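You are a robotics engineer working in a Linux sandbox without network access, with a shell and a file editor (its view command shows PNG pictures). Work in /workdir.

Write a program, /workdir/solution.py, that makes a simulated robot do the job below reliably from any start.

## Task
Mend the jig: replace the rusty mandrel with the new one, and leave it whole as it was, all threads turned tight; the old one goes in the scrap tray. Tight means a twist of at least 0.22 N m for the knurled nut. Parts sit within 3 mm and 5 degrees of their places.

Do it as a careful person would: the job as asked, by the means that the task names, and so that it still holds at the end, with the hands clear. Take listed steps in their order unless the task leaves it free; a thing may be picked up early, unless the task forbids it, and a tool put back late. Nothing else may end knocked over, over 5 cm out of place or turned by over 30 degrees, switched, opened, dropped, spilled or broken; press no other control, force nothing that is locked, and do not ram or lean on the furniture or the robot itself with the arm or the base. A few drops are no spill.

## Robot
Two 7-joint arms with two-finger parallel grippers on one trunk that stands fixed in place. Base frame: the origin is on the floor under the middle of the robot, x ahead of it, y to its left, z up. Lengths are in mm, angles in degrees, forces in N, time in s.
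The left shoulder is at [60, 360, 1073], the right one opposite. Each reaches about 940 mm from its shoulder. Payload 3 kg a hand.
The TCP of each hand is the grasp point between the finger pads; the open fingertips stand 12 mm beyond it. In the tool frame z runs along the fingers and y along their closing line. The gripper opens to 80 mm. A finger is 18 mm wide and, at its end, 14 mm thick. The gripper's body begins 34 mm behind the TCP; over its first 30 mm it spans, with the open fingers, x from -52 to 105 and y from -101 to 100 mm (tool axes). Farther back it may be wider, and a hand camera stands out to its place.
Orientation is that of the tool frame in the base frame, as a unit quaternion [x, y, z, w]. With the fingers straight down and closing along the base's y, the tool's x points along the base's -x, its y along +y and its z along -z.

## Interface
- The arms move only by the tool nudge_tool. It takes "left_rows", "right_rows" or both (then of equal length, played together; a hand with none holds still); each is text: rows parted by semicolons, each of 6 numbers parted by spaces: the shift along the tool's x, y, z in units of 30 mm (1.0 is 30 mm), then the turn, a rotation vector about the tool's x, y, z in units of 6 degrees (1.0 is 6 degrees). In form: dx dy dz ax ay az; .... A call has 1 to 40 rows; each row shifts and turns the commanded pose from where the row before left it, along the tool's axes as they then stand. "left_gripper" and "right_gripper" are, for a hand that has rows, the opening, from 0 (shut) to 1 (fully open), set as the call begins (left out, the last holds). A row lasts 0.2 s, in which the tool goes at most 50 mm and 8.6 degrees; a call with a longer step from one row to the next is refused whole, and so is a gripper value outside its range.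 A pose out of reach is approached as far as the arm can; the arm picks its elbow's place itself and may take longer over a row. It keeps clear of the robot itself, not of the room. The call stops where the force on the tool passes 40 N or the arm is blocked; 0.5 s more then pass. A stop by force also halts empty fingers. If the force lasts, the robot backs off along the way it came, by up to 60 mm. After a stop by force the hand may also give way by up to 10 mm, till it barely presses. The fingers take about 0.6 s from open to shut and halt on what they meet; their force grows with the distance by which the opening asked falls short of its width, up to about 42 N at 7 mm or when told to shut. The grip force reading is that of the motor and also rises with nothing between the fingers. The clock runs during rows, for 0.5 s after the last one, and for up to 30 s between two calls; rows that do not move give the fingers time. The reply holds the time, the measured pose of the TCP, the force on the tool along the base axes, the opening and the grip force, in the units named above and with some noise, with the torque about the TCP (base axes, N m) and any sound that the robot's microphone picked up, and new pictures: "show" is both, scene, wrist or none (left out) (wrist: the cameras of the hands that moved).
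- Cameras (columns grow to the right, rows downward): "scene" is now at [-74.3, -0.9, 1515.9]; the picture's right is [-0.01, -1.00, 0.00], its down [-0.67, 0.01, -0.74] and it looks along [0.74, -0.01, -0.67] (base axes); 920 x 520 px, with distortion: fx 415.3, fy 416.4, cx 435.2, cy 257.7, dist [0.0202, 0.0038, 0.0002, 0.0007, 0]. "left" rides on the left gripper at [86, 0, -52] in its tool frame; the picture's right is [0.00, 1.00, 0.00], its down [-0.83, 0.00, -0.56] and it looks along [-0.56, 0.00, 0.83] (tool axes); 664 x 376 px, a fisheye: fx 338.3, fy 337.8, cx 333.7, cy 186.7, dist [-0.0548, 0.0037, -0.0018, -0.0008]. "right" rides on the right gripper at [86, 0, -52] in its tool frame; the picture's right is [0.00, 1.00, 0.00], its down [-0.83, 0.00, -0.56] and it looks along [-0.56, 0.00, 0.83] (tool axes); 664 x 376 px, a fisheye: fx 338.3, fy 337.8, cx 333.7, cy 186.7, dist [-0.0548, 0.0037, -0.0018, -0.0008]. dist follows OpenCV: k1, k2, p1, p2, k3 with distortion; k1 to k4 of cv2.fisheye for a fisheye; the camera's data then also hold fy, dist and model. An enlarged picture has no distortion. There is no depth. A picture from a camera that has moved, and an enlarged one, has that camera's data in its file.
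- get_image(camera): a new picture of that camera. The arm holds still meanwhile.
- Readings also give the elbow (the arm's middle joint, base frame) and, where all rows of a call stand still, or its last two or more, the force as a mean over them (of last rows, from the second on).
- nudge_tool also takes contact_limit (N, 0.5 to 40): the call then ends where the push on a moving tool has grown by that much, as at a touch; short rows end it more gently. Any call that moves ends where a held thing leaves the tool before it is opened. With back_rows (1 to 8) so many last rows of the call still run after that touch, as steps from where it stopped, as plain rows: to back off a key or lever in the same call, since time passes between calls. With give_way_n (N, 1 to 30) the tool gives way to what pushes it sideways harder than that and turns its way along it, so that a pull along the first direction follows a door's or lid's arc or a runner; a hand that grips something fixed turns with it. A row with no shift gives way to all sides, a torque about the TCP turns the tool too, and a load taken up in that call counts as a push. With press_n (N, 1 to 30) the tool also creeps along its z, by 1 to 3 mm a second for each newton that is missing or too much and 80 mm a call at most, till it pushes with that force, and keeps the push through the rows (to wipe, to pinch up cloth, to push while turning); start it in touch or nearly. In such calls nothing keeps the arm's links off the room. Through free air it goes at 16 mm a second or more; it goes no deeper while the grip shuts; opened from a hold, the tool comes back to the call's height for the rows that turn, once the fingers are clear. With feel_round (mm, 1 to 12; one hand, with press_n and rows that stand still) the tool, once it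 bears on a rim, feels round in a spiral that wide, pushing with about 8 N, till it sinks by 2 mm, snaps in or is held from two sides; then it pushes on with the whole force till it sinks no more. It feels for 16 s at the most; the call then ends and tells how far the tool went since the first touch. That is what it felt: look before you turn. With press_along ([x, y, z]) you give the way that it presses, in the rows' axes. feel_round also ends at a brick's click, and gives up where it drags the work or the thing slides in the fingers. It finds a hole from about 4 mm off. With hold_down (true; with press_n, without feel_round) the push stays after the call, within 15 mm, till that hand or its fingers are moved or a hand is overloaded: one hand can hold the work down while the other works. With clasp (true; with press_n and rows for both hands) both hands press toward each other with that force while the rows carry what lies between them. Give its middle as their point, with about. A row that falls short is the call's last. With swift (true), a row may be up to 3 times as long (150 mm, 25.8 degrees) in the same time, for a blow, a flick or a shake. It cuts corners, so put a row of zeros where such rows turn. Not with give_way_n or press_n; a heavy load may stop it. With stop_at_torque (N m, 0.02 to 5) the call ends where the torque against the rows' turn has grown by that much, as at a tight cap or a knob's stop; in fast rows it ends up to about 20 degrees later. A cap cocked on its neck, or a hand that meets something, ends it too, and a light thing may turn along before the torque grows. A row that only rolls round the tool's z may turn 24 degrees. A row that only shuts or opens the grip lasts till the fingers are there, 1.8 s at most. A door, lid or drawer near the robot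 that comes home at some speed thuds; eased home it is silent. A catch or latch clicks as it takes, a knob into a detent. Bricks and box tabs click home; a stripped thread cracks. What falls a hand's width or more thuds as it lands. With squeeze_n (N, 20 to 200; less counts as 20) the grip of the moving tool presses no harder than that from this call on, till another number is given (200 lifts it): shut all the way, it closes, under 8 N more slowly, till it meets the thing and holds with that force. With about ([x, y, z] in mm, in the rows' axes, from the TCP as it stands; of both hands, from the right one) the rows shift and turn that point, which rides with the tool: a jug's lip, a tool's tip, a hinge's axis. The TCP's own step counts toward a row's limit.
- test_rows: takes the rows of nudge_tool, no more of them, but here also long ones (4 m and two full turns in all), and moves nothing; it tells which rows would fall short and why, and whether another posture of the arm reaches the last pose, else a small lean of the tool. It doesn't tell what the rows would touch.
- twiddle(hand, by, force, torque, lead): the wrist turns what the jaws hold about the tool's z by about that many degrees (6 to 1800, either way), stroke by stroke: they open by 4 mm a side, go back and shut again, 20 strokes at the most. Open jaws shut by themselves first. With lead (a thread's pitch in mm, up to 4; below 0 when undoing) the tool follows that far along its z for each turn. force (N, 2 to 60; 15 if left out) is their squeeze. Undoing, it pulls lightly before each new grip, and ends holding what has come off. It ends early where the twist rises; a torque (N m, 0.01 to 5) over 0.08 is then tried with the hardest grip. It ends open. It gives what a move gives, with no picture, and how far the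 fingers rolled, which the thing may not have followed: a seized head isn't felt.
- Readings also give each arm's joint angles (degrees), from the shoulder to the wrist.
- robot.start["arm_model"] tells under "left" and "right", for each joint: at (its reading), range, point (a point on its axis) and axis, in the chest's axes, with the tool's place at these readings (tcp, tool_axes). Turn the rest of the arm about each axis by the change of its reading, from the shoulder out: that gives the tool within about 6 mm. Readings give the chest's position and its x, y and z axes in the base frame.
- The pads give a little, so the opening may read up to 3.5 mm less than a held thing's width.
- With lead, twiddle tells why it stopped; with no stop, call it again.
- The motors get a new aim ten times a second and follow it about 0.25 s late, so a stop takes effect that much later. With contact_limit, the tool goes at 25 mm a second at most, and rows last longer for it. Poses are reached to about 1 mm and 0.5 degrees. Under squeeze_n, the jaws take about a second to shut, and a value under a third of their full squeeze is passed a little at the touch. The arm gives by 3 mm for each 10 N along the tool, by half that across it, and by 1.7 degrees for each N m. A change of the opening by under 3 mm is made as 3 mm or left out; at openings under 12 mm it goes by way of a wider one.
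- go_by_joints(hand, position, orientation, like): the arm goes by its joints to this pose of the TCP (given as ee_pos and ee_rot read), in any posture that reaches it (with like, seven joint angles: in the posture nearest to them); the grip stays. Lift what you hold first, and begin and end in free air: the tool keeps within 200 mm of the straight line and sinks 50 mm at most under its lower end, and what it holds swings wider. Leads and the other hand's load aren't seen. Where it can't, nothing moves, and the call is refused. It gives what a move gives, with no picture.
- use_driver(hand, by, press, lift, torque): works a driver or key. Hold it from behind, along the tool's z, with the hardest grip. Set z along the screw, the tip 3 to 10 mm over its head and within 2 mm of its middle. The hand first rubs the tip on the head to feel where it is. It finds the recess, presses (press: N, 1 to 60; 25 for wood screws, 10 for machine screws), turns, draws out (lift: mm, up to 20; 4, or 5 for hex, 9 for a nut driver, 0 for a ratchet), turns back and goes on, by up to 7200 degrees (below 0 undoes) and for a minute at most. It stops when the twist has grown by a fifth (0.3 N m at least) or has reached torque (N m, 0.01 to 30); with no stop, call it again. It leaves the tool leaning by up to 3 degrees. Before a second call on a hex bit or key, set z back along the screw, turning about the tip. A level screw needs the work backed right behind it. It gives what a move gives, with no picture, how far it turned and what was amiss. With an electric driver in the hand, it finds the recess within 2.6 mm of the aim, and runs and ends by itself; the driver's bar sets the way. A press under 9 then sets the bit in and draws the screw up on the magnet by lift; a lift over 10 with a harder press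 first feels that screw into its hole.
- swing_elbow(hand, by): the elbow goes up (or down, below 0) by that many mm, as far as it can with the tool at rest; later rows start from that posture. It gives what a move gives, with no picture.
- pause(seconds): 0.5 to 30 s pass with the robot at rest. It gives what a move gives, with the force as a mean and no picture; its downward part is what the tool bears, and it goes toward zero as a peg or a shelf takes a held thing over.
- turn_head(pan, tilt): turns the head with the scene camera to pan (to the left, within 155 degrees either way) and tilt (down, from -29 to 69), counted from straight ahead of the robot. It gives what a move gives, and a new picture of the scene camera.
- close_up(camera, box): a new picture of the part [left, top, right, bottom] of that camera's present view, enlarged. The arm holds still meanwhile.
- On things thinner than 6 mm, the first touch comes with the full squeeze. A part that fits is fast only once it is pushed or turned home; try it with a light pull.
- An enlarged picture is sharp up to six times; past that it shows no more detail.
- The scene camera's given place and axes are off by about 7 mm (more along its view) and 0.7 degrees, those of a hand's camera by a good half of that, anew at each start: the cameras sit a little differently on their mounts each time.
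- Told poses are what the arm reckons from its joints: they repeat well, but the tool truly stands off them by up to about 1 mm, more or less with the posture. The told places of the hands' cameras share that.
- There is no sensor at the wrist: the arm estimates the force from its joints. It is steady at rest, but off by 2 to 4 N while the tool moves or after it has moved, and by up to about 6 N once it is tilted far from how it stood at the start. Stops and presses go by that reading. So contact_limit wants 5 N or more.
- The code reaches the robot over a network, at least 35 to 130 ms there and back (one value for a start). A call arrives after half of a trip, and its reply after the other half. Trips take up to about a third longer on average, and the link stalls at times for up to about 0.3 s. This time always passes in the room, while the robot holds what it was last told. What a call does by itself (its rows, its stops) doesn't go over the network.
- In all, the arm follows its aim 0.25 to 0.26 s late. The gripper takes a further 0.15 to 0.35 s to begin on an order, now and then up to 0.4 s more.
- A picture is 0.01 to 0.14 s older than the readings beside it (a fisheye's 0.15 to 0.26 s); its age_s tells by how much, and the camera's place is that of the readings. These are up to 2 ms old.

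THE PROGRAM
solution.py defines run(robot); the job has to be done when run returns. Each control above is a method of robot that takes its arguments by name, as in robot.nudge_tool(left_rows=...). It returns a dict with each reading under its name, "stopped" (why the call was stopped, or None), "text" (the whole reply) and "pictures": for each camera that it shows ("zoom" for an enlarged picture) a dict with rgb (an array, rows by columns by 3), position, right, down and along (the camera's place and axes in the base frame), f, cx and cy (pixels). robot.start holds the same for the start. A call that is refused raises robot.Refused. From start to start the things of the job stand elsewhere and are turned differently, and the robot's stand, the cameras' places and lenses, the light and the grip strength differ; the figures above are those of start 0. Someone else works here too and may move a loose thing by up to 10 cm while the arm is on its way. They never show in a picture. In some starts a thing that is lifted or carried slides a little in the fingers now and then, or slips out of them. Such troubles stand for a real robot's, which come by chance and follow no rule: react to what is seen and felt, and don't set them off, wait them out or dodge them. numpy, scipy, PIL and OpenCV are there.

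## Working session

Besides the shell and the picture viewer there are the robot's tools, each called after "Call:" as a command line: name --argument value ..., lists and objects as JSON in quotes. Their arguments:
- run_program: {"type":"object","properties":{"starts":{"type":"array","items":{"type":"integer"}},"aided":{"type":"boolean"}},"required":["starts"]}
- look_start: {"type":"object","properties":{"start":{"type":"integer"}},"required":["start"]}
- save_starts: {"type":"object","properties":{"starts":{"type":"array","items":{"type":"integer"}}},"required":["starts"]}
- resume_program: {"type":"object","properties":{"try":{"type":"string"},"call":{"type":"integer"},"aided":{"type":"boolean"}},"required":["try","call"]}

Start 0 reads:
time_s: 0.0
left_ee_pos: [535.5, 210.6, 1002.7]
left_ee_rot: [0.0, 1.0, 0.0, 0.001]
left_contact_force: [0.0, 0.0, 0.0]
left_ft_torque: [0.0, 0.0, 0.0]
left_grip_width: 80.1
left_finger_force: 0.0
left_joint angles: [12.4, -3.5, 5.0, 133.5, 0.4, 49.9, 17.1]
left_elbow: [119.8, 339.1, 1393.1]
right_ee_pos: [558.2, -254.6, 1038.5]
right_ee_rot: [0.0, 1.0, 0.0, 0.0]
right_contact_force: [0.0, 0.0, 0.0]
right_ft_torque: [0.0, 0.0, 0.0]
right_grip_width: 80.1
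right_finger_force: 0.1
right_joint angles: [6.7, -4.4, 5.2, 128.8, 0.5, 55.6, 11.6]
right_elbow: [116.1, -345.9, 1394.0]
chest position: [-0.1, 0.0, 1073.1]
chest axes: [[1.0, -0.0004, 0.0], [0.0004, 1.0, 0.0], [0.0, 0.0, 1.0]]
head pan, tilt: [-0.6, 42.0]
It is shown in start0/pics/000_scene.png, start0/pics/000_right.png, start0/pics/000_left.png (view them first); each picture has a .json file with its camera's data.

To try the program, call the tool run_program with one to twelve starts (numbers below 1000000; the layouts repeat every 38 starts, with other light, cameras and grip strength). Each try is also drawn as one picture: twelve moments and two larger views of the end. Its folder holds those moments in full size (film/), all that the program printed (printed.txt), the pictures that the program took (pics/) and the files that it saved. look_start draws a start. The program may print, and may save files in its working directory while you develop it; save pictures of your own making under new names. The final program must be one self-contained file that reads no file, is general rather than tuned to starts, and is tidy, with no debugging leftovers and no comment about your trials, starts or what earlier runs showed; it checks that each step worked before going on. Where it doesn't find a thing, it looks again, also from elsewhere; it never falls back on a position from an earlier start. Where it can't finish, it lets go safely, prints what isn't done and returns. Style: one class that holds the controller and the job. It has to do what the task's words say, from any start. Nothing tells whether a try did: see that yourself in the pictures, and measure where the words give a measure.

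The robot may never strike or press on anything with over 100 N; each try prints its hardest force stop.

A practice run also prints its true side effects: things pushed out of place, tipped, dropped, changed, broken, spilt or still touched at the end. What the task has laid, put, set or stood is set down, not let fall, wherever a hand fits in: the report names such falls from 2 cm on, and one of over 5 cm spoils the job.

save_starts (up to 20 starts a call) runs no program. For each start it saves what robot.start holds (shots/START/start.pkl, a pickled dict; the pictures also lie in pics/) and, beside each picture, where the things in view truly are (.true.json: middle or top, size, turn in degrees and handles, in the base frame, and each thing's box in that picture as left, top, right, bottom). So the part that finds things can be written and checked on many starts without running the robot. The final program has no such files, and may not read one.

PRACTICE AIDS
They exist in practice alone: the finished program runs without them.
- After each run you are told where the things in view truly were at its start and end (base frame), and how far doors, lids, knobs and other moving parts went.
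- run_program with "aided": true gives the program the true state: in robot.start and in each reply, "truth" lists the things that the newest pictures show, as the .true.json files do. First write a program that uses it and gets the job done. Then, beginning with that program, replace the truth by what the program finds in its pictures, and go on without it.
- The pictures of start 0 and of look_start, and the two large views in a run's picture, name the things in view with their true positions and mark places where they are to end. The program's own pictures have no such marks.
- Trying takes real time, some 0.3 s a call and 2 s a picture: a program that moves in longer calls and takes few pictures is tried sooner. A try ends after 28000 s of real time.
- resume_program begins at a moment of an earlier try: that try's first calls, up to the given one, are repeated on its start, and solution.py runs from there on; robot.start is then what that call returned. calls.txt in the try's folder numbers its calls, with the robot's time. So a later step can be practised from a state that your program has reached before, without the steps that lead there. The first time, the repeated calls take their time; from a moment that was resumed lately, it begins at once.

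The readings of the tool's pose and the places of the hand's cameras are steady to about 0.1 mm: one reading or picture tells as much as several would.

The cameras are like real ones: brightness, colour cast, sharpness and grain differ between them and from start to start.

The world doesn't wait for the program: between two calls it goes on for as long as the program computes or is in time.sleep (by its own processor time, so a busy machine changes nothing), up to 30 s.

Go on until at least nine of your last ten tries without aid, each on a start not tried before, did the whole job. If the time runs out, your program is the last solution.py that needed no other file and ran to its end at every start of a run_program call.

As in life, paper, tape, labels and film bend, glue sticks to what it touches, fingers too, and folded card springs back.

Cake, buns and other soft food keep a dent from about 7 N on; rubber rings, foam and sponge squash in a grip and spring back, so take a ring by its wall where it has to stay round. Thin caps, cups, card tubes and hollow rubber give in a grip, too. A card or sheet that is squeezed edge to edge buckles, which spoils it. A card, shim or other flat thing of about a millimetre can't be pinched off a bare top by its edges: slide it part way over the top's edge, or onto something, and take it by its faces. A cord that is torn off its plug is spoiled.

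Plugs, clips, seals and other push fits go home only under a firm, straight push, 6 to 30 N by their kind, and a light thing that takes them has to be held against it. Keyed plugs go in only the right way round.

```bash
cd /workdir; ls -laR . | head -50; cat start0/pics/*.json; nproc; free -g; python3 -V
```

```text
.:
total 16
drwxr-xr-x  4 agent agent 4096 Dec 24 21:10 .
drwxr-xr-x 22 root  root  4096 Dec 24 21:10 ..
drwxr-xr-x  2 agent agent 4096 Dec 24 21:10 pics
drwxr-xr-x  3 agent agent 4096 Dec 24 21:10 start0

./pics:
total 8
drwxr-xr-x 2 agent agent 4096 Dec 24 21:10 .
drwxr-xr-x 4 agent agent 4096 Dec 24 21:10 ..

./start0:
total 12
drwxr-xr-x 3 agent agent 4096 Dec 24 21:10 .
drwxr-xr-x 4 agent agent 4096 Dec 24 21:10 ..
drwxr-xr-x 2 agent agent 4096 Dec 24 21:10 pics

./start0/pics:
total 1260
drwxr-xr-x 2 agent agent   4096 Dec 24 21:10 .
drwxr-xr-x 3 agent agent   4096 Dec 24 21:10 ..
-rw-r--r-- 1 agent agent    272 Jan  1  1970 000_left.json
-rw-r--r-- 1 agent agent 350324 Jan  1  1970 000_left.png
-rw-r--r-- 1 agent agent    274 Jan  1  1970 000_right.json
-rw-r--r-- 1 agent agent 330928 Jan  1  1970 000_right.png
-rw-r--r-- 1 agent agent    271 Jan  1  1970 000_scene.json
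-rw-r--r-- 1 agent agent 583161 Jan  1  1970 000_scene.png
{"position": [450.1, 210.3, 1054.4], "right": [0.0022, 1.0, -0.001], "down": [0.8275, -0.0012, 0.5615], "along": [0.5615, -0.0021, -0.8275], "f": 338.3, "cx": 333.7, "cy": 186.7, "fy": 337.8, "dist": [-0.0548, 0.0037, -0.0018, -0.0008], "model": "fisheye", "age_s": 0.223}{"position": [471.8, -255.4, 1090.4], "right": [0.0022, 1.0, -0.0004], "down": [0.8279, -0.0016, 0.5609], "along": [0.5609, -0.0016, -0.8279], "f": 338.3, "cx": 333.7, "cy": 186.7, "fy": 337.8, "dist": [-0.0548, 0.0037, -0.0018, -0.0008], "model": "fisheye", "age_s": 0.243}{"position": [-74.3, -0.9, 1515.9], "right": [-0.01, -0.9999, 0.0], "down": [-0.6694, 0.0067, -0.7429], "along": [0.7428, -0.0075, -0.6694], "f": 415.3, "cx": 435.2, "cy": 257.7, "fy": 416.4, "dist": [0.0202, 0.0038, 0.0002, 0.0007, 0], "model": "radial", "age_s": 0.045}2
               total        used        free      shared  buff/cache   available
Mem:               3           0           3           0           0           3
Swap:              0           0           0
Python 3.13.15
```

View /workdir/start0/pics/000_scene.png

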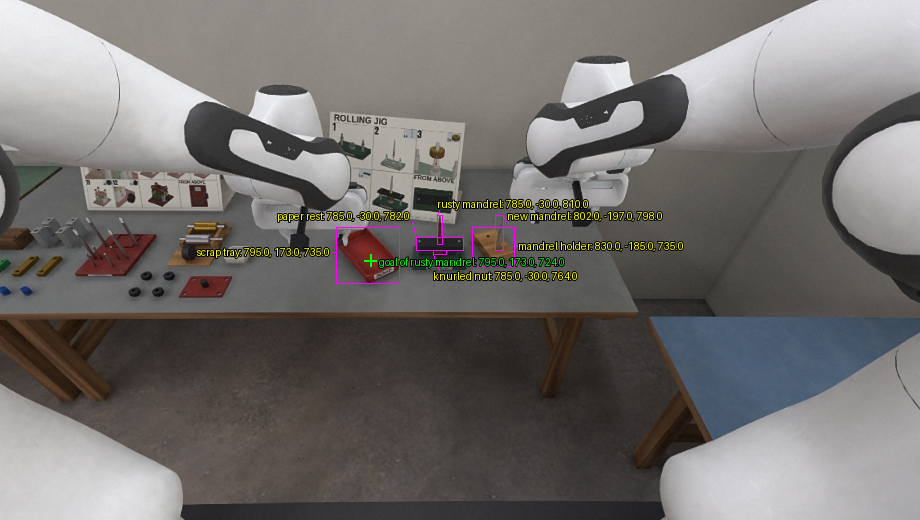

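View /workdir/start0/pics/000_right.png

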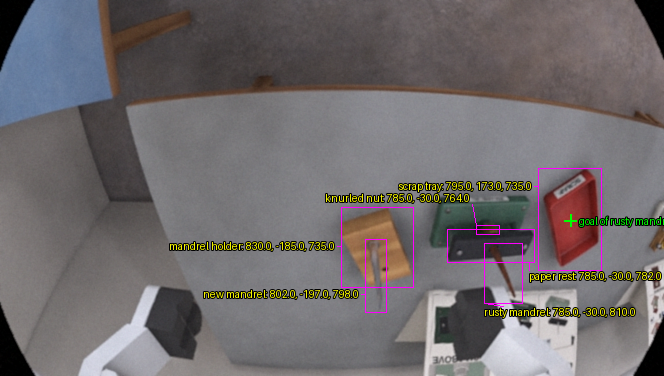

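View /workdir/start0/pics/000_left.png

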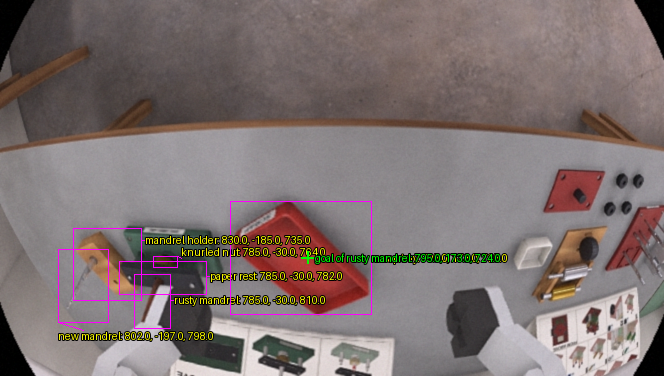

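Call:
save_starts --starts '[0,1,2,3,4,5,6,7,8,9,10,11,12,13,14,15,16,17,18,19]'

```text
shots/0: start.pkl, pics/000_scene.true.json, pics/000_right.true.json, pics/000_left.true.json
shots/1: start.pkl, pics/000_scene.true.json, pics/000_right.true.json, pics/000_left.true.json
shots/2: start.pkl, pics/000_scene.true.json, pics/000_right.true.json, pics/000_left.true.json
shots/3: start.pkl, pics/000_scene.true.json, pics/000_right.true.json, pics/000_left.true.json
shots/4: start.pkl, pics/000_scene.true.json, pics/000_right.true.json, pics/000_left.true.json
shots/5: start.pkl, pics/000_scene.true.json, pics/000_right.true.json, pics/000_left.true.json
shots/6: start.pkl, pics/000_scene.true.json, pics/000_right.true.json, pics/000_left.true.json
shots/7: start.pkl, pics/000_scene.true.json, pics/000_right.true.json, pics/000_left.true.json
shots/8: start.pkl, pics/000_scene.true.json, pics/000_right.true.json, pics/000_left.true.json
shots/9: start.pkl, pics/000_scene.true.json, pics/000_right.true.json, pics/000_left.true.json
shots/10: start.pkl, pics/000_scene.true.json, pics/000_right.true.json, pics/000_left.true.json
shots/11: start.pkl, pics/000_scene.true.json, pics/000_right.true.json, pics/000_left.true.json
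shots/12: start.pkl, pics/000_scene.true.json, pics/000_right.true.json, pics/000_left.true.json
shots/13: start.pkl, pics/000_scene.true.json, pics/000_right.true.json, pics/000_left.true.json
shots/14: start.pkl, pics/000_scene.true.json, pics/000_right.true.json, pics/000_left.true.json
shots/15: start.pkl, pics/000_scene.true.json, pics/000_right.true.json, pics/000_left.true.json
shots/16: start.pkl, pics/000_scene.true.json, pics/000_right.true.json, pics/000_left.true.json
shots/17: start.pkl, pics/000_scene.true.json, pics/000_right.true.json, pics/000_left.true.json
shots/18: start.pkl, pics/000_scene.true.json, pics/000_right.true.json, pics/000_left.true.json
shots/19: start.pkl, pics/000_scene.true.json, pics/000_right.true.json, pics/000_left.true.json
```

Call:
save_starts --starts '[20,21,22,23,24,25,26,27,28,29,30,31,32,33,34,35,36,37]'

```text
shots/20: start.pkl, pics/000_scene.true.json, pics/000_right.true.json, pics/000_left.true.json
shots/21: start.pkl, pics/000_scene.true.json, pics/000_right.true.json, pics/000_left.true.json
shots/22: start.pkl, pics/000_scene.true.json, pics/000_right.true.json, pics/000_left.true.json
shots/23: start.pkl, pics/000_scene.true.json, pics/000_right.true.json, pics/000_left.true.json
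shots/24: start.pkl, pics/000_scene.true.json, pics/000_right.true.json, pics/000_left.true.json
shots/25: start.pkl, pics/000_scene.true.json, pics/000_right.true.json, pics/000_left.true.json
shots/26: start.pkl, pics/000_scene.true.json, pics/000_right.true.json, pics/000_left.true.json
shots/27: start.pkl, pics/000_scene.true.json, pics/000_right.true.json, pics/000_left.true.json
shots/28: start.pkl, pics/000_scene.true.json, pics/000_right.true.json, pics/000_left.true.json
shots/29: start.pkl, pics/000_scene.true.json, pics/000_right.true.json, pics/000_left.true.json
shots/30: start.pkl, pics/000_scene.true.json, pics/000_right.true.json, pics/000_left.true.json
shots/31: start.pkl, pics/000_scene.true.json, pics/000_right.true.json, pics/000_left.true.json
shots/32: start.pkl, pics/000_scene.true.json, pics/000_right.true.json, pics/000_left.true.json
shots/33: start.pkl, pics/000_scene.true.json, pics/000_right.true.json, pics/000_left.true.json
shots/34: start.pkl, pics/000_scene.true.json, pics/000_right.true.json, pics/000_left.true.json
shots/35: start.pkl, pics/000_scene.true.json, pics/000_right.true.json, pics/000_left.true.json
shots/36: start.pkl, pics/000_scene.true.json, pics/000_right.true.json, pics/000_left.true.json
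shots/37: start.pkl, pics/000_scene.true.json, pics/000_right.true.json, pics/000_left.true.json
```

```bash
cd /workdir; ls shots/0 shots/0/pics; cat shots/0/pics/000_scene.true.json; echo; python3 -c "
import pickle
d=pickle.load(open('shots/0/start.pkl','rb'))
for k,v in d.items():
    if k=='pictures':
        for c,p in v.items(): print(c,{a:(b if a!='rgb' else b.shape) for a,b in p.items()})
    else: print(k,repr(v))
"; python3 -c "import cv2,scipy,numpy,PIL;print(cv2.__version__,scipy.__version__,numpy.__version__,PIL.__version__)"; pip list 2>/dev/null
```

```text
shots/0:
pics
start.pkl

shots/0/pics:
000_left.json
000_left.png
000_left.true.json
000_right.json
000_right.png
000_right.true.json
000_scene.json
000_scene.png
000_scene.true.json
{"time_s": 0.0, "things": [{"name": "new mandrel", "centre": [802.0, -197.0, 798.0], "size": [18.0, 18.0, 132.0], "yaw": -68.0, "tilt": 0, "foot_top_z": [732.0, 864.0], "box": [495, 215, 503, 250]}, {"name": "paper rest", "centre": [785.0, -30.0, 782.0], "size": [128.0, 40.0, 12.0], "yaw": -90.0, "tilt": 0, "foot_top_z": [776.0, 788.0], "box": [416, 237, 463, 250]}, {"name": "knurled nut", "centre": [785.0, -30.0, 764.0], "size": [35.0, 35.0, 16.0], "yaw": -90.0, "tilt": 0, "foot_top_z": [756.0, 772.0], "box": [433, 250, 446, 254]}, {"name": "rusty mandrel", "centre": [785.0, -30.0, 810.0], "size": [18.0, 18.0, 132.0], "yaw": -90.0, "tilt": 0, "foot_top_z": [744.0, 876.0], "box": [437, 215, 442, 244]}, {"name": "scrap tray", "top": [795.0, 173.0, 724.0], "size": [94.0, 184.0], "yaw": -55.0}, {"name": "scrap tray", "centre": [795.0, 173.0, 735.0], "size": [100.0, 190.0, 30.0], "yaw": -55.0, "tilt": 0, "foot_top_z": [720.0, 750.0], "box": [336, 227, 399, 283]}, {"name": "mandrel holder", "centre": [830.0, -185.0, 735.0], "size":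 [70.0, 120.0, 30.0], "yaw": -68.0, "tilt": 0, "foot_top_z": [720.0, 750.0], "box": [472, 227, 514, 266]}]}
stopped None
text 'time_s: 0.0\nleft_ee_pos: [535.5, 210.6, 1002.7]\nleft_ee_rot: [0.0, 1.0, 0.0, 0.001]\nleft_contact_force: [0.0, 0.0, 0.0]\nleft_ft_torque: [0.0, 0.0, 0.0]\nleft_grip_width: 80.1\nleft_finger_force: 0.0\nleft_joint angles: [12.4, -3.5, 5.0, 133.5, 0.4, 49.9, 17.1]\nleft_elbow: [119.8, 339.1, 1393.1]\nright_ee_pos: [558.2, -254.6, 1038.5]\nright_ee_rot: [0.0, 1.0, 0.0, 0.0]\nright_contact_force: [0.0, 0.0, 0.0]\nright_ft_torque: [0.0, 0.0, 0.0]\nright_grip_width: 80.1\nright_finger_force: 0.1\nright_joint angles: [6.7, -4.4, 5.2, 128.8, 0.5, 55.6, 11.6]\nright_elbow: [116.1, -345.9, 1394.0]\nchest position: [-0.1, 0.0, 1073.1]\nchest axes: [[1.0, -0.0004, 0.0], [0.0004, 1.0, 0.0], [0.0, 0.0, 1.0]]\nhead pan, tilt: [-0.6, 42.0]'
time_s 0.0
left_ee_pos [535.5, 210.6, 1002.7]
left_ee_rot [0.0, 1.0, 0.0, 0.001]
left_contact_force [0.0, 0.0, 0.0]
left_ft_torque [0.0, 0.0, 0.0]
left_grip_width 80.1
left_finger_force 0.0
left_joint angles [12.4, -3.5, 5.0, 133.5, 0.4, 49.9, 17.1]
left_elbow [119.8, 339.1, 1393.1]
right_ee_pos [558.2, -254.6, 1038.5]
right_ee_rot [0.0, 1.0, 0.0, 0.0]
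right_contact_force [0.0, 0.0, 0.0]
right_ft_torque [0.0, 0.0, 0.0]
right_grip_width 80.1
right_finger_force 0.1
right_joint angles [6.7, -4.4, 5.2, 128.8, 0.5, 55.6, 11.6]
right_elbow [116.1, -345.9, 1394.0]
chest position [-0.1, 0.0, 1073.1]
chest axes [[1.0, -0.0004, 0.0], [0.0004, 1.0, 0.0], [0.0, 0.0, 1.0]]
head pan, tilt [-0.6, 42.0]
scene {'position': array([-7.4300e+01, -9.0000e-01,  1.5159e+03]), 'right': array([-0.01  , -0.9999,  0.    ]), 'down': array([-0.6694,  0.0067, -0.7429]), 'along': array([ 0.7428, -0.0075, -0.6694]), 'f': 415.3, 'cx': 435.2, 'cy': 257.7, 'fy': 416.4, 'dist': array([0.0202, 0.0038, 0.0002, 0.0007, 0.    ]), 'model': 'radial', 'age_s': 0.045, 'rgb': (520, 920, 3)}
right {'position': array([ 471.8, -255.4, 1090.4]), 'right': array([ 2.2e-03,  1.0e+00, -4.0e-04]), 'down': array([ 0.8279, -0.0016,  0.5609]), 'along': array([ 0.5609, -0.0016, -0.8279]), 'f': 338.3, 'cx': 333.7, 'cy': 186.7, 'fy': 337.8, 'dist': array([-0.0548,  0.0037, -0.0018, -0.0008]), 'model': 'fisheye', 'age_s': 0.243, 'rgb': (376, 664, 3)}
left {'position': array([ 450.1,  210.3, 1054.4]), 'right': array([ 0.0022,  1.    , -0.001 ]), 'down': array([ 0.8275, -0.0012,  0.5615]), 'along': array([ 0.5615, -0.0021, -0.8275]), 'f': 338.3, 'cx': 333.7, 'cy': 186.7, 'fy': 337.8, 'dist': array([-0.0548,  0.0037, -0.0018, -0.0008]), 'model': 'fisheye', 'age_s': 0.223, 'rgb': (376, 664, 3)}
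arm_model {'left': {'at': [12.4, -3.51, 4.99, 133.54, 0.43, 49.88, 17.11], 'range': [[-164.0, 164.0], [-99.0, 99.0], [-164.0, 164.0], [6.0, 174.0], [-164.0, 164.0], [-33.0, 179.0], [-209.0, 119.0]], 'point': [[60.0, 360.0, 0.0], [60.0, 360.0, 0.0], [41.1, 364.2, 315.4], [119.7, 339.5, 320.4], [451.2, 236.8, 136.5], [451.2, 236.8, 136.5], [535.4, 210.8, 29.7]], 'axis': [[0.0, 0.0, -1.0], [0.2147, 0.9767, 0.0], [0.0598, -0.0131, -0.9981], [0.2988, 0.9543, 0.0053], [-0.7316, 0.2255, 0.6434], [0.2941, 0.9558, -0.0005], [-0.0011, 0.0008, 1.0]], 'slides': [False, False, False, False, False, False, False], 'tcp': [535.5, 210.7, -70.3], 'tool_axes': [[-1.0, 0.0, -0.0011], [0.0, 1.0, -0.0008], [0.0011, -0.0008, -1.0]]}, 'right': {'at': [6.74, -4.44, 5.17, 128.83, 0.47, 55.58, 11.63], 'range': [[-164.0, 164.0], [-99.0, 99.0], [-164.0, 164.0], [6.0, 174.0], [-164.0, 164.0], [-33.0, 179.0], [-209.0, 119.0]], 'point': [[60.0, -360.0, 0.0], [60.0, -360.0, 0.0], [35.7, -362.9, 315.1], [116.2, -345.9, 321.4], [472.0, -272.0, 172.5], [472.0, -272.0, 172.5], [558.2, -254.3, 65.5]], 'axis': [[0.0, 0.0, 1.0], [-0.1174, 0.9931, 0.0], [-0.0769, -0.0091, 0.997], [-0.206, 0.9785, -0.007], [0.8081, 0.1661, -0.5651], [-0.2015, 0.9795, -0.0002], [0.0003, -0.0002, -1.0]], 'slides': [False, False, False, False, False, False, False], 'tcp': [558.3, -254.3, -34.5], 'tool_axes': [[-1.0, 0.0001, -0.0003], [0.0001, 1.0, -0.0002], [0.0003, -0.0002, -1.0]]}}
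4.12.0 1.16.1 2.3.5 12.3.0
```

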